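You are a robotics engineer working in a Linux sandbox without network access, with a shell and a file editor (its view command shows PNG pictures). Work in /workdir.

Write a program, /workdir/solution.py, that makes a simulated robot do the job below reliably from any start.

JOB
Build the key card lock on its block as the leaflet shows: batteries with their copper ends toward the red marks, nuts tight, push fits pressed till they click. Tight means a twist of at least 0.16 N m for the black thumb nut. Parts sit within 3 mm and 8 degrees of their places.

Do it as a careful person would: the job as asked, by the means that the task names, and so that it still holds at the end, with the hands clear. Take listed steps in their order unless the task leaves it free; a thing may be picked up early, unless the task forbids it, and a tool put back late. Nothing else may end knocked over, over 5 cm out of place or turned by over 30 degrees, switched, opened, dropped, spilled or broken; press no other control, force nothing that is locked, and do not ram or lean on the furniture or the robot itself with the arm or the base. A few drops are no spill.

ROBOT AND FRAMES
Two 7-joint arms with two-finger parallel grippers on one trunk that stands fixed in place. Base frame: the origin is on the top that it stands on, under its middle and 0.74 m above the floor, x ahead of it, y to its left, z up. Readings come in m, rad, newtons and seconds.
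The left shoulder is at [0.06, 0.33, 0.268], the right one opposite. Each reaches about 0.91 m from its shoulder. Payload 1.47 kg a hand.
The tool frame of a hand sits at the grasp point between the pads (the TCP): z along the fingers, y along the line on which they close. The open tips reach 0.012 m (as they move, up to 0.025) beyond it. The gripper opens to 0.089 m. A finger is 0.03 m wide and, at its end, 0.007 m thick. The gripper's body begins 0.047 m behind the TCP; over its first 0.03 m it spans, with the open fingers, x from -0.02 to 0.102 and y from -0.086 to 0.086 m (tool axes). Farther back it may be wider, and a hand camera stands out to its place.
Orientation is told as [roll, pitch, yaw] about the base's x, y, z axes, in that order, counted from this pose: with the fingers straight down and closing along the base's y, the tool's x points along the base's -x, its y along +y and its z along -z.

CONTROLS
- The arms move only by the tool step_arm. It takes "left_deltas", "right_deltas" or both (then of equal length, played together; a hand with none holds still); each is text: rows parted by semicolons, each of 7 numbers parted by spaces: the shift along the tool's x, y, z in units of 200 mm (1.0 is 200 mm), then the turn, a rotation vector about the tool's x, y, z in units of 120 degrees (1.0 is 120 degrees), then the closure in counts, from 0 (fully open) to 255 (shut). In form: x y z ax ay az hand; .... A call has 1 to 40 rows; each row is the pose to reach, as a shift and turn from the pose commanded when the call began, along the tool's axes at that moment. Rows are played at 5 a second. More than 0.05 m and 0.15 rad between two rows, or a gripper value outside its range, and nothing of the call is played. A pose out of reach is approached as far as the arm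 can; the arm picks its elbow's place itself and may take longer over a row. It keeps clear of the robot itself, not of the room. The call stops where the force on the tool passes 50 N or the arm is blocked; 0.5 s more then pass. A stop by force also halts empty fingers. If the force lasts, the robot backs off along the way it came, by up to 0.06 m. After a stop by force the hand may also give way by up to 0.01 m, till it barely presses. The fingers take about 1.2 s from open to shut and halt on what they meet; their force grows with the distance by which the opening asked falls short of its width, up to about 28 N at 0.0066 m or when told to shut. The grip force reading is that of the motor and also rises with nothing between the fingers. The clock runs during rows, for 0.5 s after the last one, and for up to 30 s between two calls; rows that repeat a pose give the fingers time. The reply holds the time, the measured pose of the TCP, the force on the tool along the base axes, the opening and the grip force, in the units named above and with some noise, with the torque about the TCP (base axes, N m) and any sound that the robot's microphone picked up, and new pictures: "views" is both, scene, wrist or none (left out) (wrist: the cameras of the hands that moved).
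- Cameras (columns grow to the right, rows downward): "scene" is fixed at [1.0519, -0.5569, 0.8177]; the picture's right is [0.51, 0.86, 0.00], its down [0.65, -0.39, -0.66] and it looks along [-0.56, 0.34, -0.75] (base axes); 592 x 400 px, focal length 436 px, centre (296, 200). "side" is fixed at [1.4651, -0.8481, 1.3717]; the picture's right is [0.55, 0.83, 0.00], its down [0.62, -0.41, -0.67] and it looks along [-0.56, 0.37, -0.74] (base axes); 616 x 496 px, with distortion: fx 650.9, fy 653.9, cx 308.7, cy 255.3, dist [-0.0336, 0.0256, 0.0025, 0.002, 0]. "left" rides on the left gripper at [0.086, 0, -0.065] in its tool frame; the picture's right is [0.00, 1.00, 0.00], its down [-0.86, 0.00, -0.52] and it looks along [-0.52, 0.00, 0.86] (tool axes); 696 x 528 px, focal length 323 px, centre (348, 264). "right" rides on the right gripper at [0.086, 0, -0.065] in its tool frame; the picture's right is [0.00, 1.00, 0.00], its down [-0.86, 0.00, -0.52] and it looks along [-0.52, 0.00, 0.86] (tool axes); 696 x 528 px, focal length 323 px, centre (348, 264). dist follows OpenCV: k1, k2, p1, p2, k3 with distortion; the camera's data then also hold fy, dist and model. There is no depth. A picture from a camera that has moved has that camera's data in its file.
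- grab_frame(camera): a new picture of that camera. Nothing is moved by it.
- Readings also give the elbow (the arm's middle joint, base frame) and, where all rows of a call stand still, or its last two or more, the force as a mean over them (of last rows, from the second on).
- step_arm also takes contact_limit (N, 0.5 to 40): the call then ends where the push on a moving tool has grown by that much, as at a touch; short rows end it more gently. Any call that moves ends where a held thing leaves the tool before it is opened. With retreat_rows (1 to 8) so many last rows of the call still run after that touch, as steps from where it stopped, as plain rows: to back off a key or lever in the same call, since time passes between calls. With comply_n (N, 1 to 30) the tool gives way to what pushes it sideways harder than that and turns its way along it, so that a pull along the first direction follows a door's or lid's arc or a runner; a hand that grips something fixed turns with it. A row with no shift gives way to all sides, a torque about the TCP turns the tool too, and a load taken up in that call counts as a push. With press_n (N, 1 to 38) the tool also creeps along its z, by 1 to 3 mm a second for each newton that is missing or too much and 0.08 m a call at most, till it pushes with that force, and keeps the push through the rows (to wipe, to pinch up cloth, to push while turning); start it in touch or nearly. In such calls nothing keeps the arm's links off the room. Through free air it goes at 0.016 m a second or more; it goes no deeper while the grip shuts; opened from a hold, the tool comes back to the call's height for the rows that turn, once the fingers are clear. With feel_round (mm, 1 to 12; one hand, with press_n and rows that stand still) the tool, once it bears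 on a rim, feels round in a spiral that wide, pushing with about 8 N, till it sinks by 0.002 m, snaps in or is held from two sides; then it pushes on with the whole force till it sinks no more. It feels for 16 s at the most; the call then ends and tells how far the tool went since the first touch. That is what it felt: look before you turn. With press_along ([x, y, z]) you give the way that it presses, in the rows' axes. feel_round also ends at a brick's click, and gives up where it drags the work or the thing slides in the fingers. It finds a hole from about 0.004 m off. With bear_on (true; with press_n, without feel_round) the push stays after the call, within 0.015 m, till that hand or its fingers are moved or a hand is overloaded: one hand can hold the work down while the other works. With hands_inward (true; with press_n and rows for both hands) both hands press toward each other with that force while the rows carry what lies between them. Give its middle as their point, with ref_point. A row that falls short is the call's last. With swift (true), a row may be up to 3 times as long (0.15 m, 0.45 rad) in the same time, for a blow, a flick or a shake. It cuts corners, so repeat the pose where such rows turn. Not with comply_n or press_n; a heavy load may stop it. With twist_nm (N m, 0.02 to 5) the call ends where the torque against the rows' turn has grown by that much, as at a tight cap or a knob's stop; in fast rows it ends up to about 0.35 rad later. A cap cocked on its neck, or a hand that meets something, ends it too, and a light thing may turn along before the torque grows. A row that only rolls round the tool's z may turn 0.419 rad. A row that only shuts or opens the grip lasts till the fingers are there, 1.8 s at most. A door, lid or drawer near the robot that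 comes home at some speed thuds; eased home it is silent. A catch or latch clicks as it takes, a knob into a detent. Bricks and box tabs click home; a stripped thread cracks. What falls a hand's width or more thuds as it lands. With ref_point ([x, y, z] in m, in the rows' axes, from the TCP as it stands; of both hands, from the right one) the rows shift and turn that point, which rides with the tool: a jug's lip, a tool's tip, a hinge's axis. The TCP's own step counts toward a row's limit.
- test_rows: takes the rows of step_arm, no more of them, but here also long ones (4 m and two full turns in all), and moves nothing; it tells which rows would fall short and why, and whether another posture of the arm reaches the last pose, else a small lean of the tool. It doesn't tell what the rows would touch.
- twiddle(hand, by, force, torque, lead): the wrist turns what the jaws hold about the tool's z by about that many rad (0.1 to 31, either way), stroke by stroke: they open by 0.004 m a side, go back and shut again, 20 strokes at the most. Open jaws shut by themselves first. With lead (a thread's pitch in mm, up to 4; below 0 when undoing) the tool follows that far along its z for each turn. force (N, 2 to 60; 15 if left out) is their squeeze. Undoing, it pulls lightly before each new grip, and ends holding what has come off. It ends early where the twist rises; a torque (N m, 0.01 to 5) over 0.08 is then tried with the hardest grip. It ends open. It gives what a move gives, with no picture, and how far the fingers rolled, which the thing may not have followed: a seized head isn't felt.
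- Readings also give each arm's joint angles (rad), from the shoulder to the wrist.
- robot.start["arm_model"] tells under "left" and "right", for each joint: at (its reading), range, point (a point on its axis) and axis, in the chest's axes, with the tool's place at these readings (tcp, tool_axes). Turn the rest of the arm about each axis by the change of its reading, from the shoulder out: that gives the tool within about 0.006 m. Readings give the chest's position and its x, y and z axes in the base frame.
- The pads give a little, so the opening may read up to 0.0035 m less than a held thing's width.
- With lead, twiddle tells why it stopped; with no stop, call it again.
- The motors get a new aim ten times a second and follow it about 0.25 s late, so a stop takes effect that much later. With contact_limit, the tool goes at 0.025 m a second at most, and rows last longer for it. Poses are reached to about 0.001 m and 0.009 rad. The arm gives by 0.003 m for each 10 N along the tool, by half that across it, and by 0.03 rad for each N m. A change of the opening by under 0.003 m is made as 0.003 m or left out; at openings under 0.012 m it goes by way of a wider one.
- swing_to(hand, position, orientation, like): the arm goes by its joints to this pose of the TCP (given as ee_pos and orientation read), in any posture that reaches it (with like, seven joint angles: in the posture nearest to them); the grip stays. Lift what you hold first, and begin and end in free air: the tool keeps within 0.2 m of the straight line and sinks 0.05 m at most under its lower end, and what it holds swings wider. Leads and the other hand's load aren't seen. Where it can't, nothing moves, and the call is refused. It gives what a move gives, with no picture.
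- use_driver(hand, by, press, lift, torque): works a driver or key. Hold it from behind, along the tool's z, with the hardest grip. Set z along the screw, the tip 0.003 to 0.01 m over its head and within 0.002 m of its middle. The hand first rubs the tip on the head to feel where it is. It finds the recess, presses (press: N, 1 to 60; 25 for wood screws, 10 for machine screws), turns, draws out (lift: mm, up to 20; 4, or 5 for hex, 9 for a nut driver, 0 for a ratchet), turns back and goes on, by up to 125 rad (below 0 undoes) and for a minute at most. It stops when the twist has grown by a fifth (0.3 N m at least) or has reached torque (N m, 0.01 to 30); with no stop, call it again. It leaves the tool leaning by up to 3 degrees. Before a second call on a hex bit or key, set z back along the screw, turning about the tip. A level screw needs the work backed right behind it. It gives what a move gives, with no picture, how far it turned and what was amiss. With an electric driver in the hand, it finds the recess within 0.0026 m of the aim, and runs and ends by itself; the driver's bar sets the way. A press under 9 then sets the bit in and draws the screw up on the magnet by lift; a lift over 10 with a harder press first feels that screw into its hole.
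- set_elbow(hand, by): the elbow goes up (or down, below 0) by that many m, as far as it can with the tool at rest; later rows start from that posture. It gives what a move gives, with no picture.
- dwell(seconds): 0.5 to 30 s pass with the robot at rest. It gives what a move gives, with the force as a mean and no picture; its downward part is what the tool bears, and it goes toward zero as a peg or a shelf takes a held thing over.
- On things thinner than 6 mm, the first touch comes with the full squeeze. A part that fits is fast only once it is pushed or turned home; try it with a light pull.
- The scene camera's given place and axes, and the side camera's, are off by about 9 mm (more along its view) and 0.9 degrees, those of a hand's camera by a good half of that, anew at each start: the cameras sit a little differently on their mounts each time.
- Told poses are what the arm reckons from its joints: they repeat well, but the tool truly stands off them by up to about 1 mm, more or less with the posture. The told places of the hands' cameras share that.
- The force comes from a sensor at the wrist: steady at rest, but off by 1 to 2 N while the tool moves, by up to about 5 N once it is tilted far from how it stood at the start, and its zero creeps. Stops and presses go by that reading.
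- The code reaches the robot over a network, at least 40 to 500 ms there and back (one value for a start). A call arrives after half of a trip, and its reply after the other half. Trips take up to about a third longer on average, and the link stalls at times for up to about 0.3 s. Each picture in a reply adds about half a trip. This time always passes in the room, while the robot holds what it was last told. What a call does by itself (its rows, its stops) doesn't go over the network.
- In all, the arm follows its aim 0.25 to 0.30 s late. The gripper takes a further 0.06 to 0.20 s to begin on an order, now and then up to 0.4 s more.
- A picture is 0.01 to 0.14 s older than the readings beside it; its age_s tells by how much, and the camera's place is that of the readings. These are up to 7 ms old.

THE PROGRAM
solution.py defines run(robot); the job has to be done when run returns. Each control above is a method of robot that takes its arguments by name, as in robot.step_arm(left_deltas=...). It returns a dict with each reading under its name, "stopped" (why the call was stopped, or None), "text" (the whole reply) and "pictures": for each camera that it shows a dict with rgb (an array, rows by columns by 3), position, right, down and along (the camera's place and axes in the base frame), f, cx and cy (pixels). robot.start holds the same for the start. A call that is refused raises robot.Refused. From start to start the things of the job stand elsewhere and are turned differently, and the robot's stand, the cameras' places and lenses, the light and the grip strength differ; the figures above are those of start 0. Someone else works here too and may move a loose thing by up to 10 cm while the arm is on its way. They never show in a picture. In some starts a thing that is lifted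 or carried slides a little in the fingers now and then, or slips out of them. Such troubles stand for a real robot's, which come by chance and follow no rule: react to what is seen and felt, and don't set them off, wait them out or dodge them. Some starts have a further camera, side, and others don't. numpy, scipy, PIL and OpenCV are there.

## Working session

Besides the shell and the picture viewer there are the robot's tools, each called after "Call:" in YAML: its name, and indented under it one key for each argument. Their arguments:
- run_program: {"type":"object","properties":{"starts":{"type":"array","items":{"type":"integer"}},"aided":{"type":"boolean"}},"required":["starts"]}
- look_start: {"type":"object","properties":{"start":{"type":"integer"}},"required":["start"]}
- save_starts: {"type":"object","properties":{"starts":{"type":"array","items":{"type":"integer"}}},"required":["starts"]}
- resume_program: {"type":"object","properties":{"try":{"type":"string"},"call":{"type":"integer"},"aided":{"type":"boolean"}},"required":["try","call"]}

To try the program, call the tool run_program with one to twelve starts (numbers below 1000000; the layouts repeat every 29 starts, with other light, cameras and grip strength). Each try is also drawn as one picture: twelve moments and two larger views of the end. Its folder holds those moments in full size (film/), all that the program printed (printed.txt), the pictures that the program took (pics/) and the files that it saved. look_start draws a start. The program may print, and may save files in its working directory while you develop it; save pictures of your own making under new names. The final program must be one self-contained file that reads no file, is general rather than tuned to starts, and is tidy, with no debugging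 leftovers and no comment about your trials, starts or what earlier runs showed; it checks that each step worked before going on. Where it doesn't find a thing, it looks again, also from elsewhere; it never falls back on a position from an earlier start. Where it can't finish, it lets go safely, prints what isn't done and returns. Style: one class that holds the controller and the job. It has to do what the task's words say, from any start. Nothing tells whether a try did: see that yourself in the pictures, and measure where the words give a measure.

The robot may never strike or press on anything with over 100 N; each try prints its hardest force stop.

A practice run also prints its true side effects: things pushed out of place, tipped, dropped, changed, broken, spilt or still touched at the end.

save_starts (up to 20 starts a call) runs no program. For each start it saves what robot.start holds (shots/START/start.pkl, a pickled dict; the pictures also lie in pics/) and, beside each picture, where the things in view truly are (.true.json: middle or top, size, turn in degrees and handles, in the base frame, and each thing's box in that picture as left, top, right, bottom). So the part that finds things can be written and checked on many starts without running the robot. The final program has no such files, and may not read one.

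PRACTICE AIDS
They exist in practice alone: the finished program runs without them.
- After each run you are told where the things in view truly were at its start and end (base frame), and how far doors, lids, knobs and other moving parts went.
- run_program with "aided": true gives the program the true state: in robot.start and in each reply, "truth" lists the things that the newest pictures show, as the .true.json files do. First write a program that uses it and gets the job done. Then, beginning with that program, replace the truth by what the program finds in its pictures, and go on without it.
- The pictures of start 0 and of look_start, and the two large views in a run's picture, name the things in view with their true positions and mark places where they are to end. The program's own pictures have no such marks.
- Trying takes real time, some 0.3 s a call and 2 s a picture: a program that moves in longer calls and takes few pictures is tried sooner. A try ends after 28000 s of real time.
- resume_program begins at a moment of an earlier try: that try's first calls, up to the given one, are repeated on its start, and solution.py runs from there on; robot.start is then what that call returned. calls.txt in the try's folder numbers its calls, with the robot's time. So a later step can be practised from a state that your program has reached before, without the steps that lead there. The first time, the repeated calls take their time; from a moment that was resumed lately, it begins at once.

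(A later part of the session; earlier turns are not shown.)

```bash
cd /workdir/dev && cat s3_vision.py s3b_find.py s4_arm.py
```

```text
# ---------------------------------------------------------------- pictures

def make_view(picture, correction=np.eye(4), hides=()):
    """A picture with the pose of its camera; hides lists the things that ride in front of that camera."""
    axes = Rotation.from_matrix(np.array([picture['right'], picture['down'], picture['along']]).T).as_matrix()
    rgb, f, centre = picture['rgb'], picture['f'], np.array([picture['cx'], picture['cy']]) - 0.5
    if picture.get('dist') is not None:
        lens = np.array([[f, 0, centre[0]], [0, picture.get('fy', f), centre[1]], [0, 0, 1]])
        plain = np.array([[f, 0, centre[0]], [0, f, centre[1]], [0, 0, 1]])
        rgb = cv2.undistort(rgb, lens, np.array(picture['dist'], float), None, plain)
    told = pose(picture['position'], axes)
    return SimpleNamespace(rgb=rgb.astype(np.float32), f=f, centre=centre, told=told, camera=told @ correction,
                           hides=list(hides))


def project(view, points, camera=None):
    local = apply(inv(view.camera if camera is None else camera), points)
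    return local[..., :2] / np.maximum(local[..., 2:], 1e-3) * view.f + view.centre


def rays_of(view, pixels):
    local = np.c_[(pixels - view.centre) / view.f, np.ones(len(pixels))]
    return local @ view.camera[:3, :3].T / np.linalg.norm(local, axis=1)[:, None]


def in_picture(view, pixels, margin=3):
    return ((pixels > margin) & (pixels < np.array(view.rgb.shape[1::-1]) - 1 - margin)).all(-1)


def sample(image, pixels, outside=0.0):
    """Values of an image at an array of pixels of shape (n, ..., 2)."""
    grid = pixels.reshape(len(pixels), -1, 2).astype(np.float32)
    parts = [cv2.remap(image, grid[k:k + 30000], None, cv2.INTER_LINEAR, borderValue=(outside,) * 4)
             for k in range(0, len(grid), 30000)]
    return np.concatenate(parts).reshape(pixels.shape[:-1] + image.shape[2:])


def trace(view, pixels, scene):
    """What a scene should show at these pixels: depth, paint, colour and the index of the thing (-1: the mat)."""
    eye, rays = view.camera[:3, 3], rays_of(view, pixels)
    depth, paint = np.full(len(rays), np.inf), np.zeros(len(rays), int)
    up, owner = np.ones(len(rays)), np.full(len(rays), -1)
    for index, (shape, frame) in enumerate(scene):
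        to = apply(frame, shape.centre) - eye
        near = np.flatnonzero(to @ to - np.maximum(rays @ to, 0) ** 2 <= shape.radius ** 2)
        if len(near):
            distance, which, normal = cast(shape, apply(inv(frame), eye), rays[near] @ frame[:3, :3])
            hit = distance < depth[near]
            near = near[hit]
            depth[near], paint[near], owner[near] = distance[hit], shape.paint[which[hit]], index
            up[near] = np.clip(normal[hit] @ frame[2, :3], 0, 1)
    return depth, paint, FACING_UP[paint] * up[:, None] + FACING_SIDE[paint] * (1 - up[:, None]), owner


def visible_edges(view, shape, frame, others, most=900):
    """The edge points of a shape that the view should show clearly, with the change of colour across them."""
    eye, scene = view.camera[:3, 3], [(shape, frame), *others, *view.hides]
    local, tangent, owner = edge_points(shape, apply(inv(frame), eye))
    world = apply(frame, local)
    pixel, depth = project(view, world), np.linalg.norm(world - eye, axis=1)
    keep = np.flatnonzero(in_picture(view, pixel))
    keep = keep[::len(keep) // (5 * most) + 1]
    keep = keep[trace(view, pixel[keep], scene)[0] > depth[keep] - 0.3 * MM]
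    run = project(view, world[keep] + tangent[keep] @ frame[:3, :3].T * MM) - pixel[keep]
    length = np.linalg.norm(run, axis=1) + 1e-9
    normal = run[:, ::-1] * (1, -1) / length[:, None]
    probes = pixel[keep, None] + normal[:, None] * np.array([-2.2, -0.7, 0.7, 2.2])[:, None]
    _, paint, colour, seen = trace(view, probes.reshape(-1, 2), scene)
    paint, colour, seen = paint.reshape(-1, 4), colour.reshape(-1, 4, 3), seen.reshape(-1, 4)
    change = colour[:, 2] - colour[:, 1]
    contrast = np.linalg.norm(change, axis=1)
    clutter = np.linalg.norm(colour[:, [0, 3]] - colour[:, [1, 2]], axis=2).max(1)
    good = (contrast > 14) & (clutter < 0.6 * contrast + 25) & (seen[:, 1:3] == 0).any(1)
    keep, contrast = keep[good], contrast[good]
    facing = np.minimum(1, length[good] * depth[keep] / view.f / MM)
    return SimpleNamespace(
        view=view, points=local[keep], pixel=pixel[keep], normal=normal[good], contrast=contrast,
        hue=change[good] / contrast[:, None], signed=(STEADY[paint[good, 1:3]].min(1) > 0) | (contrast > 90),
        weight=shape.weight[owner[keep]] * facing * np.clip(contrast / 80, 0.4, 1))


def edge_strength(edges, slope):
    """How strongly colour slopes of shape (point, ..., 3) resemble the changes that the edges should show."""
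    toward = np.einsum('n...c,nc->n...', slope, edges.hue)
    signed = edges.signed.reshape((-1,) + (1,) * (toward.ndim - 1))
    return np.where(signed, np.maximum(toward, 0), np.linalg.norm(slope, axis=-1))


def match_edges(edges, within):
    """Moves each edge point across its edge to the best edge of the picture within about so many pixels."""
    reach = np.ceil(max(3, 2 * within))
    across, offsets = np.arange(-reach - 1, reach + 1.1, 0.5), np.arange(-reach, reach + 0.1, 0.5)
    line = edges.pixel[:, None] + edges.normal[:, None] * across[:, None]
    run = edges.normal[:, None, ::-1] * (1, -1)
    profile = sum(sample(edges.view.rgb, line + run * side) for side in (-1, 0, 1)) / 3
    strength = edge_strength(edges, (profile[:, 4:] + profile[:, 3:-1] - profile[:, 1:-3] - profile[:, :-4]) / 2)
    inner = strength[:, 1:-1]
    crest = (inner >= strength[:, :-2]) & (inner > strength[:, 2:])
    merit = crest * np.sqrt(inner) * np.exp(-0.5 * (offsets[1:-1] / within) ** 2)
    best, rows = merit.argmax(1) + 1, np.arange(len(merit))
    left, top, right = (strength[rows, best + k] for k in (-1, 0, 1))
    offset = offsets[best] + np.clip(0.25 * (right - left) / np.maximum(2 * top - left - right, 1e-6), -0.5, 0.5)
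    edges.found = edges.pixel + edges.normal * offset[:, None]
    edges.trust = (merit.max(1) > 0) * np.clip((top - 7) / np.minimum(0.25 * edges.contrast + 3, 30), 0, 1)
    return edges


def misses(edges, frame, camera=None):
    return ((project(edges.view, apply(frame, edges.points), camera) - edges.found) * edges.normal).sum(-1)


def robust_step(residuals, weights, sigmas, start, scale):
    """One Gauss-Newton step of a fit that shrugs off outliers; sigmas hold the unknowns near zero."""
    base = residuals(start)
    slopes = np.array([(residuals(start + 1e-5 * unit) - base) / 1e-5 for unit in np.eye(len(start))]).T
    step, prior = np.zeros(len(start)), 1 / np.asarray(sigmas) ** 2
    for _ in range(5):
        weighted = slopes.T * weights / (1 + ((base + slopes @ step) / scale) ** 2)
        step = -np.linalg.solve(weighted @ slopes + np.diag(prior), weighted @ base + prior * start)
    return start + step


ON_TABLE = (0.02, 0.02, 0, 0, 0, 0.5)
FREE = (0.01, 0.01, 0.01, 0.1, 0.1, 0.1)


def fit(views, shape, frame, others=(), sigmas=ON_TABLE, about=None, windows=(4, 2.5, 1.5, 1)):
    """Fits a shape's pose to the edges in the views.

    sigmas tell how far it may shift along and turn about the axes of the frame about (its own, if none is given).
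    The result holds the pose, the share of its edges that were found, and the matched edges."""
    about, sigmas = frame if about is None else about, np.array(sigmas, float)
    free = np.flatnonzero(sigmas)

    def moved(values):
        twist = np.zeros(6)
        twist[free] = values
        return about @ pose(twist[:3], twist[3:]) @ inv(about) @ frame

    def residuals(values):
        at = moved(values)
        return np.concatenate([misses(edges, at) for edges in matched])

    values, matched = np.zeros(len(free)), []
    for within in windows:
        matched = [visible_edges(view, shape, moved(values), others) for view in views]
        matched = [match_edges(edges, within) for edges in matched if len(edges.points) > 12]
        if not matched:
            return SimpleNamespace(frame=frame, share=0.0, matched=[])
        weights = np.concatenate([edges.weight * edges.trust for edges in matched])
        values = robust_step(residuals, weights * 80 / (80 + weights.sum()), sigmas[free], values, 0.6 * within)
    share = weights @ np.exp(-0.5 * residuals(values) ** 2) / sum(edges.weight.sum() for edges in matched)
    return SimpleNamespace(frame=moved(values), share=share, matched=matched)


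def seek(view, shape, frame, others, span, turn):
    """The pose within span and turn of frame, level with it, at which the shape's edges lie best in the view."""
    edges = visible_edges(view, shape, frame, others, most=250)
    if len(edges.points) < 12:
        return frame
    pixel_size = np.linalg.norm(apply(frame, shape.centre) - view.camera[:3, 3]) / view.f
    step = max(1.5 * pixel_size, span / 12)
    blur = max(1.0, 0.6 * step / pixel_size)
    soft = cv2.GaussianBlur(view.rgb, (0, 0), blur)
    slopes = [cv2.Sobel(soft, -1, 1 - k, k, scale=blur / 4) for k in (0, 1)]
    shifts = np.arange(-np.ceil(span / step), np.ceil(span / step) + 1) * step
    shifts = np.stack(np.meshgrid(shifts, shifts, [0]), -1).reshape(-1, 3)
    turns = np.ceil(turn * shape.radius / (1.5 * step))
    full = np.minimum(0.3 * edges.contrast + 5, 35)[:, None]
    best, best_score = frame, -1
    for angle in np.linspace(-turn, turn, int(2 * turns + 1)):
        turned = frame @ pose(shape.centre, (0, 0, angle)) @ pose(-shape.centre)
        pixels = project(view, apply(turned, edges.points)[:, None] + shifts)
        slope = sum(sample(slopes[k], pixels) * edges.normal[:, k, None, None] for k in (0, 1))
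        score = edges.weight @ np.tanh(edge_strength(edges, slope) / full)
        if score.max() > best_score:
            best, best_score = pose(shifts[score.argmax()]) @ turned, score.max()
    return best


def calibrate(matched, frame):
    """The camera's offset on its hand and the block's pose that explain the block's edges in several views."""
    def unpack(values):
        return pose(values[:3], values[3:6]), frame @ flat(values[6], values[7], 0, values[8])

    def residuals(values):
        correction, block = unpack(values)
        return np.concatenate([misses(edges, block, pose(shift) @ edges.view.told @ correction)
                               for edges, shift in zip(matched, values[9:].reshape(-1, 3))])

    sigmas = [0.005] * 3 + [0.01] * 3 + [0.05, 0.05, 0.2] + [0.15 * MM] * 3 * len(matched)
    weights = np.concatenate([0.2 * edges.weight * edges.trust for edges in matched])
    values = np.zeros(len(sigmas))
    for scale in (10, 3, 1, 0.6):
        values = robust_step(residuals, weights, sigmas, values, scale)
    return unpack(values)


# ---------------------------------------------------------------- finding things by their colours

def tint(rgb):
    """Brightness, redness and blueness, on scales on which a change of the light only adds to them."""
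    return (np.log(rgb + 20) @ np.array([[1 / 3, 1, 0], [1 / 3, -1, -1], [1 / 3, 0, 1]])).astype(np.float32)


def paint_maps(view):
    """How likely each pixel is to show each paint. The light is judged by the mat, the greenest of the pale areas."""
    areas = tint(cv2.medianBlur(view.rgb.astype(np.uint8), 15)[::4, ::4].reshape(-1, 3).astype(float))
    areas = areas[(np.abs(areas - (4.8, 0, -0.15)) < (0.8, 0.2, 0.25)).all(1)]
    if len(areas) < 100:
        return np.zeros((len(PAINTS), *view.rgb.shape[:2]), np.float32)
    mat = np.median(areas[np.argsort(areas @ (0, 2, 1))[:len(areas) // 15]], axis=0)
    for _ in range(2):
        mat = np.median(areas[np.argsort(np.linalg.norm((areas - mat)[:, 1:], axis=1))[:len(areas) // 5]], axis=0)
    seen = tint(cv2.GaussianBlur(view.rgb, (0, 0), 0.7)) - mat

    def density(colour):
        wanted = tint(colour) - tint(FACING_UP[0])
        sigma = (0.3, 0.015, 0.025) + np.abs(wanted) * (0, 0.25, 0.35) + 0.15 * np.abs(wanted[1:]).sum() * np.r_[0, 1, 1]
        cost = np.square(seen - wanted) @ (1 / sigma ** 2).astype(np.float32)
        return np.float32(0.5 / sigma.prod()) / np.square(np.square(1 + cost / 5))

    densities = np.array([density(up) + density(side) for up, side in zip(FACING_UP, FACING_SIDE)])
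    return densities / (densities + densities[0] + 10)


def likeness(view, shape, frame, shifts):
    """How well each paint of a shape shows where it should and not next to that, with frame moved by each shift."""
    eye, pad = apply(inv(frame), view.camera[:3, 3]), np.array([1, 1, 0]) * (0.004 + 0.04 * shape.radius)
    points = np.random.default_rng(0).uniform(shape.low - pad, shape.high + pad, (260, 3))
    rays = (points - eye) / np.linalg.norm(points - eye, axis=1)[:, None]
    depth, which, _ = cast(shape, eye, rays)
    hit = np.isfinite(depth)
    points[hit] = eye + rays[hit] * depth[hit, None]
    paint = np.where(hit, shape.paint[which], 0)
    beside = paint[np.where(hit & (paint != paint[:, None]), rays @ rays.T, -1).argmax(1)]
    weight = np.bincount(paint)[paint] ** -0.5
    own, other = weight * hit, weight * (beside != paint) * (beside > 0)
    pixels = np.rint(project(view, apply(frame, points)[:, None] + shifts)).astype(int)
    inside = in_picture(view, pixels, 0)
    pixels[~inside] = 0
    own_seen, other_seen = (view.paints[which[:, None], pixels[..., 1], pixels[..., 0]] * inside
                            for which in (paint, beside))
    return own @ own_seen / own.sum() - other @ other_seen / max(other.sum(), 1e-9)


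def search(view, shape, turns, places, count):
    """The most likely poses of a shape, well apart, in one of these turns with its middle over one of these places."""
    found, tiles = [], np.unique(np.floor(places[:, :2] / max(0.12, shape.radius * 2)), axis=0, return_inverse=True)[1]
    for tile in range(tiles.max() + 1 if len(places) else 0):
        spots = places[tiles.ravel() == tile]
        middle = spots.mean(0)
        frames = [pose(middle - apply(turn, shape.centre) * (1, 1, 0)) @ turn for turn in turns]
        scores = np.array([likeness(view, shape, frame, spots - middle) for frame in frames])
        found += [(score, spot, pose(spot - middle) @ frames[turn])
                  for score, spot, turn in zip(scores.max(0), spots, scores.argmax(0)) if score > 0.1]
    best = []
    for score, spot, frame in sorted(found, key=lambda entry: -entry[0]):
        if len(best) < count and all(np.linalg.norm(spot - other) > 0.5 * shape.radius for _, other, _ in best):
            best.append((score, spot, frame))
    return best


# ---------------------------------------------------------------- the arms

STRETCHED = 0.40


def make_arm(start, hand):
    model, chest = start['arm_model'][hand], pose(start['chest position'], np.array(start['chest axes']).T)
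    axes = np.array(model['axis']) @ chest[:3, :3].T
    tool = pose(model['tcp'], Rotation.from_matrix(np.array(model['tool_axes']).T).as_matrix())
    return SimpleNamespace(at=np.array(model['at']), limits=np.array(model['range']), tool=chest @ tool,
                           points=apply(chest, model['point']), axes=axes / np.linalg.norm(axes, axis=1)[:, None])


def forward(arm, joints):
    """The tool's pose, and the point and axis of each joint."""
    turn, shift, points, axes = np.eye(3), np.zeros(3), [], []
    for point, axis, change in zip(arm.points, arm.axes, joints - arm.at):
        points.append(turn @ point + shift)
        axes.append(turn @ axis)
        turn = turn @ rot(axis * change)
        shift = points[-1] - turn @ point
    return pose(shift, turn) @ arm.tool, np.array(points), np.array(axes)


def posture(arm, tool):
    """Joint angles for this pose of the tool with the elbow straight up, or None if it is out of reach."""
    out = tool[:3, 3] - 0.247 * tool[:3, 2] - arm.points[0]
    if np.linalg.norm(out) > 0.79:
        return None
    joints = np.array([np.arctan2(out[1], out[0]) * arm.axes[0, 2], 0.3, 0, 1.7, 0, 1.1, 0])
    here, _, axes = forward(arm, joints)
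    joints[6] = np.arctan2(np.cross(here[:3, 0], tool[:3, 0]) @ axes[6], here[:3, 0] @ tool[:3, 0])
    for _ in range(25):
        here, points, axes = forward(arm, joints)
        error = np.r_[tool[:3, 3] - here[:3, 3], 0.3 * rotvec(tool @ inv(here))]
        if np.linalg.norm(error) < 0.1 * MM:
            joints[6] = wrap(joints[6])
            return joints
        slopes = np.vstack([np.cross(axes, here[:3, 3] - points).T, 0.3 * axes.T]) * (1, 1, 0, 1, 1, 1, 1)
        step = slopes.T @ np.linalg.solve(slopes @ slopes.T + 1e-5 * np.eye(6), error)
        joints = joints + step * min(1.0, 0.5 / np.abs(step).max())
        joints[3] = max(joints[3], STRETCHED + 0.05)
    return None


def strain(arm, joints):
    """How awkward a posture is: 0 if it is easy, infinite if a joint is at its end.

    The last joint is never quite at its end, since the arm can swing its elbow aside to help it."""
    if joints is None:
        return np.inf
    room = np.minimum(joints - arm.limits[:, 0], arm.limits[:, 1] - joints)
    if room[:6].min() < 0.12:
        return np.inf
    stretch, straight_wrist = max(0.0, 0.45 / (joints[3] - STRETCHED) - 0.7), max(0.0, 0.3 - abs(joints[5]))
    return stretch + straight_wrist + max(0.0, 0.6 - room.min()) + 8 * max(0.0, 0.15 - room[6])


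def link_points(arm, joints):
    """Points along the middle of the arm's links beyond the shoulder; the links are about 0.05 thick round them."""
    tool, points, _ = forward(arm, joints)
    chain = [*points[[1, 3, 5, 6]], apply(tool, (0, 0, -0.16))]
    return np.vstack([np.linspace(a, b, 10) for a, b in zip(chain, chain[1:])])[5:]


def pointing(yaw, lean=0.0):
    """The tool's axes when it points down and then leans toward its camera."""
    return rot((0, 0, yaw)) @ DOWN @ rot((0, lean, 0))


def line(start, end, step=0.035, turn=0.12):
    distance, angle = gap(start, end)
    count = max(1, int(np.ceil(max(distance / step, angle / turn))))
    return [between(start, end, k / count) for k in range(1, count + 1)]


def way_up(tool):
    """The most upward direction in which the fingers can leave a thing that lies between them."""
    up = np.array([0, 0, 1]) - tool[2, 1] * tool[:3, 1]
    return up / np.linalg.norm(up)


def grasp_axes(grip):
    """The ways in which the tool may be turned in a grip, in the part's frame."""
    if grip.spin is None:
        across, closings = np.roll(grip.closing, 1), [grip.closing, -grip.closing]
    else:
        across, closings = grip.spin, [rot(grip.spin * angle) @ grip.closing for angle in np.arange(0, 360, 15) * DEG]
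    return [np.array([across, closing, np.cross(across, closing)]).T @ rot((0, angle, 0))
            for closing in closings for angle in np.arange(0, 360, 7.5) * DEG]


def best_hold(grip, axes, floors):
    """The tool's pose on a part that gives the pads the best hold above the floors, and how good that hold is.

    Each floor is the part's pose and the height that the fingertips have to keep there."""
    aside, depth = (grid.reshape(-1, 1) * MM for grid in np.meshgrid(np.arange(-12, 13), np.arange(0, 30, 0.25)))
    tips, patch = grip.centre + aside * axes[:, 0] + depth * axes[:, 2], grip.patch @ axes
    inside = np.minimum(0.015 - np.abs(patch[:, 0] - aside), depth - patch[:, 2])
    quality = np.clip(inside / 0.003, 0, 1).mean(1)
    for frame, height in floors:
        dip = np.abs(frame[2, :3] @ axes[:, :2]) @ (0.015, grip.width / 2 + 0.012)
        quality[apply(frame, tips)[:, 2] - dip < height] = 0
    best = np.argmax(quality - 8 * np.abs(aside[:, 0]) - 2 * np.abs(depth[:, 0] - 0.009))
    return pose(tips[best] - axes[:, 2] * tip_reach(grip.width), axes), quality[best]


def squeezed(grip, in_hand):
    """A part's pose in the hand once the fingers have centred it and turned it flat against the pads."""
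    if grip.spin is None:
        closing = in_hand[:3, :3] @ grip.closing
        turn = np.cross(closing, (0, np.sign(closing[1]), 0))
    else:
        axis = in_hand[:3, :3] @ grip.spin
        turn = np.cross(axis, axis * (1, 0, 1))
    centre = apply(in_hand, grip.centre)
    return pose(centre * (1, 0, 1), turn) @ pose(-centre) @ in_hand
```

```bash
cd /workdir/dev && cat s5_job.py
```

```text
# ---------------------------------------------------------------- the job

HANDS = ('left', 'right')
PARKED = {'left': pose((0.2, 0.68, 0.38), pointing(-90 * DEG)), 'right': pose((0.2, -0.68, 0.38), pointing(90 * DEG))}
CRUISE = 0.068
SLACK = 0.018
MOST_LEAN = 55 * DEG
ON_BLOCK = (0.005, 0.005, 0.0007, 0.002, 0.002, 0.03)


class LockBuilder:
    def __init__(self, robot):
        self.robot, self.reply, self.arms = robot, robot.start, {}
        for hand in HANDS:
            self.hand, self.arms[hand] = hand, make_arm(robot.start, hand)
            vars(self.arm).update(aim=self.tool(), readings=1, opening=FULL_OPENING, correction=None)
        self.block, self.parts, self.rests, self.held, self.clicked = None, [], [], None, False

    # ------------------------------------------------------------ moving

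    @property
    def arm(self):
        return self.arms[self.hand]

    def reading(self, name):
        return np.array(self.reply[f'{self.hand}_{name}'])

    def tool(self):
        turn = Rotation.from_euler('xyz', self.reading('orientation')).as_matrix() @ DOWN
        return pose(self.reading('ee_pos'), turn)

    def note(self, reply, aim=None):
        """Takes in a reply, and keeps track of the commanded pose, from which the rows of the next call count."""
        self.reply, arm = reply, self.arm
        self.clicked |= 'snap' in reply['text']
        if aim is None or gap(aim, self.tool())[0] > 1.5 * MM or gap(aim, self.tool())[1] > 0.012:
            arm.aim, arm.readings = self.tool(), int(aim is not None)
        else:
            arm.readings = min(arm.readings + 1, 4)
            arm.aim = between(aim, self.tool(), 1 / arm.readings)
        if self.held:
            self.held.frame = self.tool() @ self.held.in_hand
            if 'left the tool' in (reply['stopped'] or ''):
                raise RuntimeError(f'the {self.held.name} slipped out')

    def play(self, poses, **options):
        """Runs the tool through the poses, one for each row, and tells whether nothing stopped it."""
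        counts = round(255 * (1 - self.arm.opening / FULL_OPENING))
        for first in range(0, len(poses), 40):
            steps = [inv(self.arm.aim) @ frame for frame in poses[first:first + 40]]
            rows = [' '.join(f'{value:.6f}' for value in (*step[:3, 3] / 0.2, *rotvec(step) / (120 * DEG)))
                    for step in steps]
            text = '; '.join(f'{row} {counts}' for row in rows)
            reply = self.robot.step_arm(**{self.hand + '_deltas': text}, **options)
            self.note(reply, None if reply['stopped'] or 'press_n' in options else self.arm.aim @ steps[-1])
            if reply['stopped']:
                return False
        return True

    def move(self, target, step=0.03, **options):
        return self.play(line(self.arm.aim, target, step) + [target], **options)

    def set_opening(self, opening):
        self.arm.opening = float(np.clip(opening, 0, FULL_OPENING))
        self.play([self.arm.aim] * 3)
        return float(self.reading('gripper_width'))

    def press(self, force, **options):
        """Pushes straight down with this force, giving way to the sides."""
        down = (-self.arm.aim[2, :3]).round(4).tolist()
        return self.play([self.arm.aim] * 7, press_n=force, press_along=down, comply_n=1.5, **options)

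    def swing(self, target):
        angles = Rotation.from_matrix(target[:3, :3] @ DOWN).as_euler('xyz')
        self.note(self.robot.swing_to(hand=self.hand, position=target[:3, 3].tolist(), orientation=angles.tolist(),
                                      like=posture(self.arm, target).tolist()))

    def load(self):
        """What rides on the tool."""
        held = [(self.held.shape, self.held.in_hand)] if self.held else []
        return [(gripper_shape(round(self.arm.opening / MM)), np.eye(4))] + held

    def route(self, target, height):
        """Poses that lead to above the target by the joints' shortest way, with nothing of the load under a height."""
        points = outline(self.load())

        def lifted(frame):
            return raised(frame, max(0.0, height - apply(frame, points)[:, 2].min()))

        start, end = lifted(self.arm.aim), lifted(target)
        here, there = posture(self.arm, start), posture(self.arm, end)
        if here is None or there is None:
            return [start] + [lifted(frame) for frame in line(start, end)]
        here[6] += 2 * np.pi * np.round((self.reading('joint angles')[6] - here[6]) / (2 * np.pi))
        count = int(max(np.abs(there - here).max() / 0.11, gap(start, end)[0] / 0.03)) + 1
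        return [start] + [lifted(forward(self.arm, here + (there - here) * k / count)[0])
                          for k in range(1, count)] + [end]

    def travel(self, target):
        """Goes up, across just high enough to clear everything, and down to the target."""
        scene, load = self.obstacles(self.held), self.load()
        for height in np.r_[CRUISE + np.arange(5) * 0.014, np.arange(0.15, 0.31, 0.04)]:
            poses = self.route(target, height)
            if all(clearance(scene, riding(load, frame)) > 0.009 for frame in poses[1:-1]):
                break
        poses = [self.arm.aim, *poses, target]
        rows = [frame for a, b in zip(poses, poses[1:]) if sum(gap(a, b)) > 1e-4 for frame in line(a, b)]
        self.play(rows + [target])
        if gap(self.tool(), target)[0] > 0.005:
            raise RuntimeError('the arm did not arrive')

    def use(self, hand):
        """Changes over to this hand, with the other one out of the way."""
        if hand != self.hand:
            self.park()
            self.hand = hand

    def park(self):
        self.travel(PARKED[self.hand])

    # ------------------------------------------------------------ planning

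    def things(self, *but):
        """What lies on the table, as far as it is known, without these parts."""
        parts = [(part.shape, part.frame) for part in self.parts if not any(part is other for other in but)]
        return [(BLOCK, self.block)] + parts + self.rests

    def obstacles(self, *but):
        columns = [(COLUMN, pose(arm.points[0] * (1, 1, 0))) for arm in self.arms.values()]
        return self.things(*but) + columns + [(LEAFLET, self.block)]

    def effort(self, hand, tool, opening, scene, rise=0.06):
        """How awkward it is for a hand to come down to this pose; infinite if it can't."""
        arm = self.arms[hand]
        joints = posture(arm, tool)
        cost = strain(arm, joints)
        if cost < np.inf:
            cost = max(cost, strain(arm, posture(arm, raised(tool, rise))))
        if cost == np.inf or distances([(LEAFLET, self.block)], link_points(arm, joints)).min() < 0.05:
            return np.inf
        room = clearance(scene, [(gripper_shape(round(opening / MM)), tool)])
        return np.inf if room < 0.2 * MM else cost + max(0.0, 1 - room / 0.003)

    def change_cost(self, hand):
        return (hand != self.hand) * (1.0 + (self.arms[hand].correction is None))

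    def plan(self, part, places, floor, upright=False):
        """The easiest way to take a part to one of these places, or None."""
        options = []
        for grip in part.kind.grips:
            for axes in grasp_axes(grip):
                for place in places if slant(part.frame[:3, :3] @ axes[:, 2]) < MOST_LEAN else []:
                    turns = [frame[:3, :3] @ axes for frame in (part.frame, place)]
                    leans = np.array([slant(turn[:, 2]) for turn in turns])
                    if leans[1] < (DEG if upright else MOST_LEAN):
                        sight = sum(max(0.0, slant(turn @ (-0.6, 0, 0.8)) - 0.8) for turn in turns)
                        cost = leans @ (0.4 + leans) + 2 * sight + 0.3 * gap(part.frame, place)[1]
                        options.append((cost, grip, axes, place))
        best = None
        at_pick = self.obstacles(part)
        at_place = self.obstacles(*[other for other in self.parts if other.name == part.name])
        for tried, (cost, grip, axes, place) in enumerate(sorted(options, key=lambda option: option[0])):
            if best and (cost >= best.cost or tried > 150):
                break
            grasp, quality = best_hold(grip, axes, [(part.frame, MAT_TOP + 2 * MM), (place, floor)])
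            for hand in HANDS if quality > 0.25 else []:
                total = cost + 3 * (1 - quality) + self.change_cost(hand)
                for frame, slack, scene in ((part.frame, SLACK, at_pick), (place, SLACK / 2, at_place)):
                    if total < (best.cost if best else np.inf):
                        total += self.effort(hand, frame @ grasp, grip.width + slack, scene)
                if total < (best.cost if best else np.inf):
                    best = SimpleNamespace(cost=total, hand=hand, grip=grip, grasp=grasp, place=place)
        return best

    # ------------------------------------------------------------ seeing

    def look(self):
        picture = self.robot.grab_frame(camera=self.hand)['pictures'][self.hand]
        hides = [(gripper_shape(round(float(self.reading('gripper_width')) / MM)), self.tool())]
        return make_view(picture, np.eye(4) if self.arm.correction is None else self.arm.correction, hides)

    def look_at(self, point, distance=0.3, floor=0.12):
        """Takes a picture of this point from above, with the hand that gets there most easily."""
        options = []
        for yaw in np.arange(0, 360, 30) * DEG:
            for lean in np.array([-15, 0, 20, 35]) * DEG:
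                turn = pointing(yaw, lean)
                ray = turn @ CAMERA[:3, :3] @ (0, -0.196, 0.981)
                tool = pose(point - distance * ray - turn @ CAMERA[:3, 3], turn)
                tool = raised(tool, max(0.0, floor - tool[2, 3]))
                for hand in HANDS:
                    cost = self.effort(hand, tool, FULL_OPENING, self.obstacles(), 0) + self.change_cost(hand)
                    options.append((cost + 3 * slant(ray) ** 2 + 0.1 * gap(self.arms[hand].aim, tool)[1], hand, tool))
        cost, hand, tool = min(options, key=lambda option: option[0])
        if cost == np.inf:
            return None
        self.use(hand)
        self.arm.opening = FULL_OPENING
        self.travel(tool)
        return self.look()

    def calibrate_camera(self):
        """Looks at the block from four sides to learn how the camera really sits on the hand."""
        self.arm.opening, matched = FULL_OPENING, []
        others, out = self.things()[1:], self.block[:3, 3] - self.arm.points[0]
        height = max(0.115, outline(self.things())[:, 2].max() + 0.022)
        for yaw in np.arctan2(out[1], out[0]) + np.array([45, 135, 225, 315]) * DEG:
            self.travel(pose((*self.block[:2, 3], height), pointing(yaw)))
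            view = self.look()
            rough = seek(view, BLOCK, self.block, others, 0.015, 3 * DEG)
            matched += fit([view], BLOCK, rough, others, FREE, windows=(6, 4, 2.5, 1.5, 1)).matched
        self.arm.correction, block = calibrate(matched, self.block)
        self.set_block(block)

    def set_block(self, frame):
        for part in self.parts:
            if part.seat is not None:
                part.frame = frame @ inv(self.block) @ part.frame
        self.block = frame

    def measure_block(self, view):
        level = flat(*self.block[:2, 3], MAT_TOP, yaw_of(self.block))
        found = fit([view], BLOCK, level, self.things()[1:], ON_BLOCK)
        if found.share > 0.5:
            self.set_block(found.frame)
        return found.share > 0.5

    def measure_loose(self, part):
        view, others = self.look(), self.things(part)
        rough = seek(view, part.shape, part.frame, others, 0.006, 8 * DEG)
        found = fit([view], part.shape, rough, others, about=pose(apply(rough, part.shape.centre)))
        if found.share < 0.5:
            raise RuntimeError(f'the {part.name} is not where it was')
        part.frame = found.frame

    def measure_held(self, view):
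        part = self.held
        found = fit([view], part.shape, part.frame, self.things(part), (0.001, 0, 0, 0, 0.01, 0),
                    self.tool() @ pose(apply(part.in_hand, part.grip.centre)), windows=(2.5, 1.5, 1))
        if found.share > 0.5 and gap(found.frame, part.frame)[0] < 1.5 * MM:
            part.frame, part.in_hand = found.frame, inv(self.tool()) @ found.frame

    def measure_seated(self, part):
        view = self.look()
        self.measure_block(view)
        found = fit([view], part.shape, part.frame, self.things(part), (0.002, 0.002, 0, 0, 0, 0.05))
        if found.share > 0.5:
            part.frame = found.frame

    # ------------------------------------------------------------ handling

    def take(self, part, plan):
        self.use(plan.hand)
        if self.arm.correction is None:
            self.calibrate_camera()
        self.arm.opening = plan.grip.width + SLACK
        tool = part.frame @ plan.grasp
        lowest = outline(riding(self.load(), tool))[:, 2].min()
        self.travel(raised(pose(0.03 * way_up(tool)) @ tool, max(0.0, CRUISE - 0.03 - lowest)))
        self.measure_loose(part)
        tool = part.frame @ plan.grasp
        self.move(pose(0.025 * way_up(tool)) @ tool)
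        if not self.move(tool, contact_limit=6):
            raise RuntimeError(f'the fingers met something beside the {part.name}')
        if abs(self.set_opening(plan.grip.width - 0.012) - plan.grip.width) > 2.5 * MM:
            raise RuntimeError(f'the fingers missed the {part.name}')
        part.grip, part.in_hand, self.held = plan.grip, squeezed(plan.grip, inv(self.tool()) @ part.frame), part
        self.move(raised(self.arm.aim, 0.022), 0.008)

    def release(self, slack=SLACK / 2):
        part, self.held = self.held, None
        self.set_opening(part.grip.width + slack)
        self.move(pose(0.025 * way_up(self.arm.aim)) @ self.arm.aim, 0.01)

    def seat_now(self, part):
        """Where a part belongs: the spindle goes where the follower lies, and the lever where the spindle stands."""
        under = [other for other in self.parts if other.name == {'spindle': 'follower', 'lever': 'spindle'}.get(part.name)]
        seat = self.block @ part.goal
        return under[0].frame @ inv(self.block @ under[0].seat) @ seat if under else seat

    def height(self, part):
        return part.frame[2, 3] - self.seat_now(part)[2, 3]

    def insert(self, part):
        kind = part.kind

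        def over(height):
            return raised(self.seat_now(part), height) @ inv(part.in_hand)

        aside = self.block[:3, 1] * (-0.11 if part.name == 'cover' else 0)
        self.travel(pose(aside) @ over(kind.entry + 0.012))
        view = self.look()
        self.measure_held(view)
        self.measure_block(view)
        if aside.any():
            self.move(over(kind.entry + 0.012))
        self.move(over(kind.entry + 0.003))
        self.clicked = False
        self.move(over(-0.003), 0.002 if kind.entry < 0.03 else 0.004, contact_limit=3)

    def push_home(self):
        """Presses harder and harder till it clicks, and eases off again."""
        for force in (12, 21, 30, 38):
            if not self.clicked:
                self.press(force)
        self.press(1)

    def poke(self, part):
        """Presses a push fit with the closed fingertips."""
        button, scene, options = apply(self.seat_now(part), part.kind.button), self.obstacles(part), []
        for yaw in yaw_of(self.block) + np.arange(0, 360, 180 if part.name == 'battery' else 90) * DEG:
            for lean in np.array([0, 10, 20, 30]) * DEG:
                tool = pose(button, pointing(yaw, lean)) @ pose((0.015 if lean else 0, 0, -tip_reach(0)))
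                options.append((self.effort(self.hand, raised(tool, 0.001), 0, scene) + 3 * lean, tool))
        tool = min(options, key=lambda option: option[0])[1]
        self.arm.opening = 0.0
        above = raised(tool, part.kind.rest + 0.008)
        if gap(self.arm.aim, above)[1] < 0.1:
            self.play(line(self.arm.aim, above, 0.008) + [above] * 3)
        else:
            self.travel(above)
        self.move(raised(tool, -0.002), 0.003, contact_limit=3)
        self.push_home()
        self.move(raised(self.arm.aim, 0.025))

    def screw_down(self, part):
        self.press(4)
        self.held = None
        for _ in range(4):
            self.note(self.robot.twiddle(hand=self.hand, by=31, force=20, torque=0.25, lead=0.8))
            if self.reply['stopped']:
                break
        self.held = part

    def mount(self, name, seat):
        kind = KINDS[name]
        loose = [part for part in self.parts if part.name == name and part.seat is None]
        part = min(loose, key=lambda part: gap(part.frame, self.block @ seat)[0])
        centre = part.shape.centre
        places = [self.block @ seat @ pose(centre, turn) @ pose(-centre) for turn in kind.alike]
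        plan = self.plan(part, places, (self.block @ seat)[2, 3] + kind.floor, upright=name == 'nut')
        part.goal = inv(self.block) @ plan.place
        self.take(part, plan)
        self.insert(part)
        if name == 'nut':
            self.screw_down(part)
        elif kind.button is not None and name != 'battery':
            self.push_home()
        self.release(0.005 if name == 'battery' else SLACK / 2)
        if kind.button is not None and not self.clicked:
            self.poke(part)
        part.frame, part.seat = self.seat_now(part), part.goal
        self.arm.opening = 0.06
        self.play([raised(self.arm.aim, 0.015)] * 4)
        self.measure_seated(part)
```

```bash
cd /workdir/dev && cat xdev.py data.py; cat /tmp/x1.py
```

```text
# ================================================================ dev only
import pickle, os, time, functools
np.set_printoptions(precision=2, suppress=True, linewidth=200)
TRUE_NAMES = {'battery holder': 'holder', 'lock battery': 'battery', 'card reader module': 'reader', 'clutch motor': 'motor',
              'brass follower': 'follower', 'square spindle': 'spindle', 'lock cover': 'cover', 'black thumb nut': 'nut',
              'privacy turn': 'turn', 'lever handle': 'lever'}
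LOG = open('dev.txt', 'a', buffering=1)


def log(*a):
    print(*a, file=LOG)


class Spy:
    def __init__(s, robot, count=0):
        s.robot, s.count, s.start, s.truth = robot, count, robot.start, robot.start.get('truth')
        s.Refused = robot.Refused

    def __getattr__(s, name):
        def call(**kw):
            r = getattr(s.robot, name)(**kw)
            s.count += 1
            if r.get('truth'): s.truth = r['truth']
            open('log.txt', 'a').write(f'#### {s.count} {name} {str(kw)[-330:]}\n' + r['text'] + '\n')
            extra = [l for l in r['text'].split('\n') if l and not l.startswith(('left_', 'right_', 'chest', 'time_s', 'left joints', 'right joints', 'stops so far'))]
            if name != 'grab_frame' and extra:
                log(f'    [{s.count} {name}]', ' | '.join(extra).replace("the force on the tool changed by as much as was asked; the commanded pose now lies on the row's line, as far along as the tool got", 'TOUCH')[:420])
            return r
        return call


def things_of(truth):
    return truth['things'] if isinstance(truth, dict) else (truth or [])


def true_frame(t, shape):
    f = flat(*t['centre'], t['yaw'] * DEG) @ pose(-shape.centre)
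    f[2, 3] = MAT_TOP
    return f


def show(frame, ref=np.eye(4)):
    d = inv(ref) @ frame
    return '(%.2f %.2f %.2f | %.2f %.2f %.2f)' % (*d[:3, 3] / MM, *rotvec(d) / DEG)


def shape_name(shape):
    return 'block' if shape is BLOCK else next((k for k, v in SHAPES.items() if v is shape), None) or next(('rest_' + k for k, v in RESTS.items() if v is shape), 'other')


DEV = SimpleNamespace(d=None)
plain_fit = fit


def fit(views, shape, frame, others=(), sigmas=ON_TABLE, about=None, windows=(4, 2.5, 1.5, 1)):
    found = plain_fit(views, shape, frame, others, sigmas, about, windows)
    d = DEV.d
    import sys
    who = sys._getframe(1).f_code.co_name
    log(f'    {d.robot.count} {who} {shape_name(shape)} moved', show(found.frame, frame), 'share %.2f' % found.share, 'at', show(found.frame, d.block) if d.block is not None and shape is not BLOCK else show(found.frame))
    v = views[0]
    rec = dict(who=who, call=d.robot.count, hand=d.hand, camera=v.camera, told=v.told, f=v.f, centre=v.centre, name=shape_name(shape), frame=frame, found=found.frame, share=found.share,
               others=[(shape_name(a), b) for a, b in others], sigmas=sigmas, about=about, windows=windows, tool=d.tool(), width=float(d.reading('gripper_width')), block=d.block, truth=d.robot.truth)
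    pickle.dump(rec, open('fits.pkl', 'ab'))
    if not os.path.exists(f'v{d.robot.count:03d}.png'):
        cv2.imwrite(f'v{d.robot.count:03d}.png', np.clip(v.rgb, 0, 255).astype(np.uint8)[:, :, ::-1])
    return found


class Dev(LockBuilder):
    def __init__(s, robot, state=None):
        DEV.d = s
        if state:
            vars(s).update(pickle.load(open(state, 'rb')))
            s.robot = Spy(robot, s.count)
            for p in s.parts: p.shape, p.kind = SHAPES[p.name], KINDS[p.name]
            s.rests = [(RESTS[n], f) for n, f in s.rests]
            return
        super().__init__(Spy(robot))

    def from_truth(s):
        T = things_of(s.robot.start['truth'])
        log('truth has', len(T), 'things')
        for t in T:
            if t['name'] == 'lock test block':
                s.block = true_frame(t, BLOCK)
            elif t['name'] in TRUE_NAMES:
                n = TRUE_NAMES[t['name']]
                f = true_frame(t, SHAPES[n])
                s.parts.append(SimpleNamespace(name=n, shape=SHAPES[n], kind=KINDS[n], frame=f, seat=None))
                if n in RESTS: s.rests.append((RESTS[n], f))

    def checkpoint(s, name):
        s.count = s.robot.count
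        st = {k: v for k, v in vars(s).items() if k != 'robot'}
        st['rests'] = [(shape_name(a)[5:], f) for a, f in s.rests]
        pickle.dump(st, open(f'cp_{name}.pkl', 'wb'))
        log(f'CHECKPOINT {name} call {s.count}')

    def tell(s, part):
        for t in things_of(s.robot.truth):
            if TRUE_NAMES.get(t['name']) == part.name and np.linalg.norm(np.array(t['centre']) - apply(part.frame, part.shape.centre)) < 0.016:
                log('    TRUE', part.name, 'off my belief by', (t['centre'] - apply(part.frame, part.shape.centre)) @ s.block[:3, :3] / MM, 'yaw %.0f' % (wrap(t['yaw'] * DEG - yaw_of(s.block)) / DEG), 'tilt', t['tilt'], t['foot_top_z'])

    def where(s, label):
        p = s.held
        at = show(p.frame, s.seat_now(p)) if p else 'tip ' + str(apply(inv(s.block) @ s.tool(), (0, 0, tip_reach(0))) / MM)
        log('   ', label, at, 'F', s.reading('force'), 'M', s.reading('moment'), 'w %.1f' % (s.reading('gripper_width') / MM))

    def plan(s, part, *a, **k):
        t = time.time(); p = super().plan(part, *a, **k)
        if p: log(f'PLAN {part.name} {p.hand} cost {p.cost:.2f} lean {slant((part.frame @ p.grasp)[:3, 2]) / DEG:.0f}/{slant((p.place @ p.grasp)[:3, 2]) / DEG:.0f} x-axis', (inv(s.block) @ p.place @ p.grasp)[:3, 0], 'tip', apply(p.grasp, (0, 0, tip_reach(p.grip.width))) / MM, '%.1f s' % (time.time() - t), 'at %.0f s' % s.reply['time_s'])
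        else: log('PLAN none', part.name)
        return p

    def press(s, force, **k):
        r = super().press(force, **k); s.where(f'press {force}'); return r

    def move(s, target, step=0.03, **k):
        r = super().move(target, step, **k)
        if not r: s.where('touch')
        return r

    def take(s, part, plan):
        super().take(part, plan); log('    taken w %.1f' % (s.reading('gripper_width') / MM), s.reading('grip_force'), 'q', s.reading('joint angles'))

    def measure_seated(s, part):
        r = super().measure_seated(part); s.tell(part); return r

    def measure_held(s, view):
        r = super().measure_held(view); s.tell(s.held); return r

    def calibrate_camera(s):
        super().calibrate_camera(); log('CAL', s.hand, show(s.arm.correction), 'block', show(s.block))

    def begin(s):
        for s.hand in HANDS:
            s.move(raised(s.arm.aim, max(0.0, 0.38 - s.arm.aim[2, 3])))
            s.swing(PARKED[s.hand])
        s.hand = min(HANDS, key=lambda h: np.linalg.norm(s.block[:3, 3] - s.arms[h].points[0]))

    def keep(s, view, label):
        if view is None: return log('no view', label)
        log('VIEW', label, s.hand, show(s.tool()), s.reading('joint angles'))
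        cv2.imwrite(f'k_{label}.png', np.clip(view.rgb, 0, 255).astype(np.uint8)[:, :, ::-1])
        pickle.dump(dict(label=label, camera=view.camera, told=view.told, f=view.f, centre=view.centre, tool=s.tool(), block=s.block, truth=s.robot.truth, width=float(s.reading('gripper_width'))), open(f'k_{label}.pkl', 'wb'))


import sys,os,json,glob,pickle,time
os.chdir('/tmp')
exec(open('/workdir/dev/sol.py').read()+open('/workdir/dev/xdev.py').read())
LOG=sys.stdout
fit=plain_fit
def records(run):
    f=open(run+'/fits.pkl','rb'); R=[]
    while True:
        try: R.append(pickle.load(f))
        except EOFError: return R
def view_from(png,r):
    return SimpleNamespace(rgb=cv2.imread(png)[:,:,::-1].astype(np.float32),f=r['f'],centre=r['centre'],told=r['told'],camera=r['camera'],hides=[(gripper_shape(round(r['width']/MM)),r['tool'])])
# kit layout in the block frame as measured on start 0
KIT=[('holder',-285.5,-154.8,4),('battery',-245.3,-28.8,180),('battery',-245.8,-83.4,0),('battery',-330.5,-28,0),('battery',-330.7,-83.2,180),('reader',-139.5,-200.2,0),('motor',-60.3,-200.4,70),
 ('follower',244.6,-30.4,-20),('spindle',244.5,-115.5,0),('cover',-0.5,-117,0),('nut',24.6,-199.8,0),('nut',86.6,-200.1,0),('turn',154.5,-200.1,30),('lever',320.3,-35.5,0)]
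def kit(block): return [(n,block@flat(x*MM,y*MM,0,a*DEG)) for n,x,y,a in KIT]
def survey(n,run='018'):
    out=[]
    for k in ('s0','s1','s2'):
        r=pickle.load(open(f'/workdir/runs/{run}_start{n}/k_{k}.pkl','rb')); out.append(view_from(f'/workdir/runs/{run}_start{n}/k_{k}.png',r))
    return out,r['block']
STARTS=[2,5,9,10,13,17,20,22,24,26]
def draw(view,scene,im=None,col=(0,255,255),z=1):
    im=cv2.resize(np.clip(view.rgb,0,255).astype(np.uint8),None,fx=z,fy=z,interpolation=cv2.INTER_CUBIC) if im is None else im
    for k,(s,f) in enumerate(scene):
        e=visible_edges(view,s,f,scene[:k]+scene[k+1:])
        for p in e.pixel:
            x,y=np.round((p+.5)*z-.5).astype(int); im[y,x]=col
    return im
def all_views(n,run='018'):
    """calibration + survey views, recalibrated together"""
    p=f'/tmp/av_{run}_{n}.pkl'
    if os.path.exists(p): return pickle.load(open(p,'rb'))
    d=f'/workdir/runs/{run}_start{n}'
    views,B=survey(n,run); scene=[(SHAPES[a],f) for a,f in kit(B)]
    cal=[view_from(f"{d}/v{r['call']:03d}.png",r) for r in records(d) if r['who']=='calibrate_camera']
    C=inv(views[0].told)@views[0].camera
    for v in cal: v.camera=v.told@C
    m=[fit([v],BLOCK,seek(v,BLOCK,B,scene,.008,DEG),scene,FREE).matched[0] for v in cal+views]
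    C2,B2=calibrate(m,B)
    for v in cal+views: v.camera=v.told@C2
    print(n,'old',show(C),show(B),'\n   new',show(C2),show(B2))
    print('   ',*[show(fit([v],BLOCK,B2,scene).frame,B2).replace(' 0.00 | ',' ').replace('-0.00 ','').replace('0.00 ','') for v in cal+views])
    pickle.dump((cal+views,B2),open(p,'wb')); return cal+views,B2
def run(robot):
    import traceback
    try:
        d = Dev(robot); d.from_truth(); d.begin()
        d.keep(d.look_at(apply(d.block, (0, 0, 0.04)), 0.35, 0.33), 'block')
        d.calibrate_camera()
        for k, x in enumerate((-0.27, 0, 0.27)):
            d.keep(d.look_at(apply(d.block, (x, -0.1, 0))), f's{k}')
        if abs(wrap(yaw_of(d.block))) > 2:
            p = apply(d.block, (-0.3, -0.06, 0.1)); out = p - d.arm.points[0]; az = np.arctan2(out[1], out[0])
            p2 = apply(d.block, (-0.1, 0, 0.12))
            for at, lean in ((p, -28), (p2, -22), (p2, 0)):
                d.travel(pose(at, pointing(az + 0.6, lean * DEG)))
                for a in (0.3, 0.15, 0.0, -0.15, -0.3):
                    t = pose(at, pointing(az + a, lean * DEG)); d.move(t)
                    log('dead zone', lean, a, show(d.tool(), t), d.reading('joint angles'), 'mine', posture(d.arm, t))
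                d.move(pose(at, pointing(az + 0.6, lean * DEG)))
    except Exception:
        log(traceback.format_exc()); print('EXC')
```

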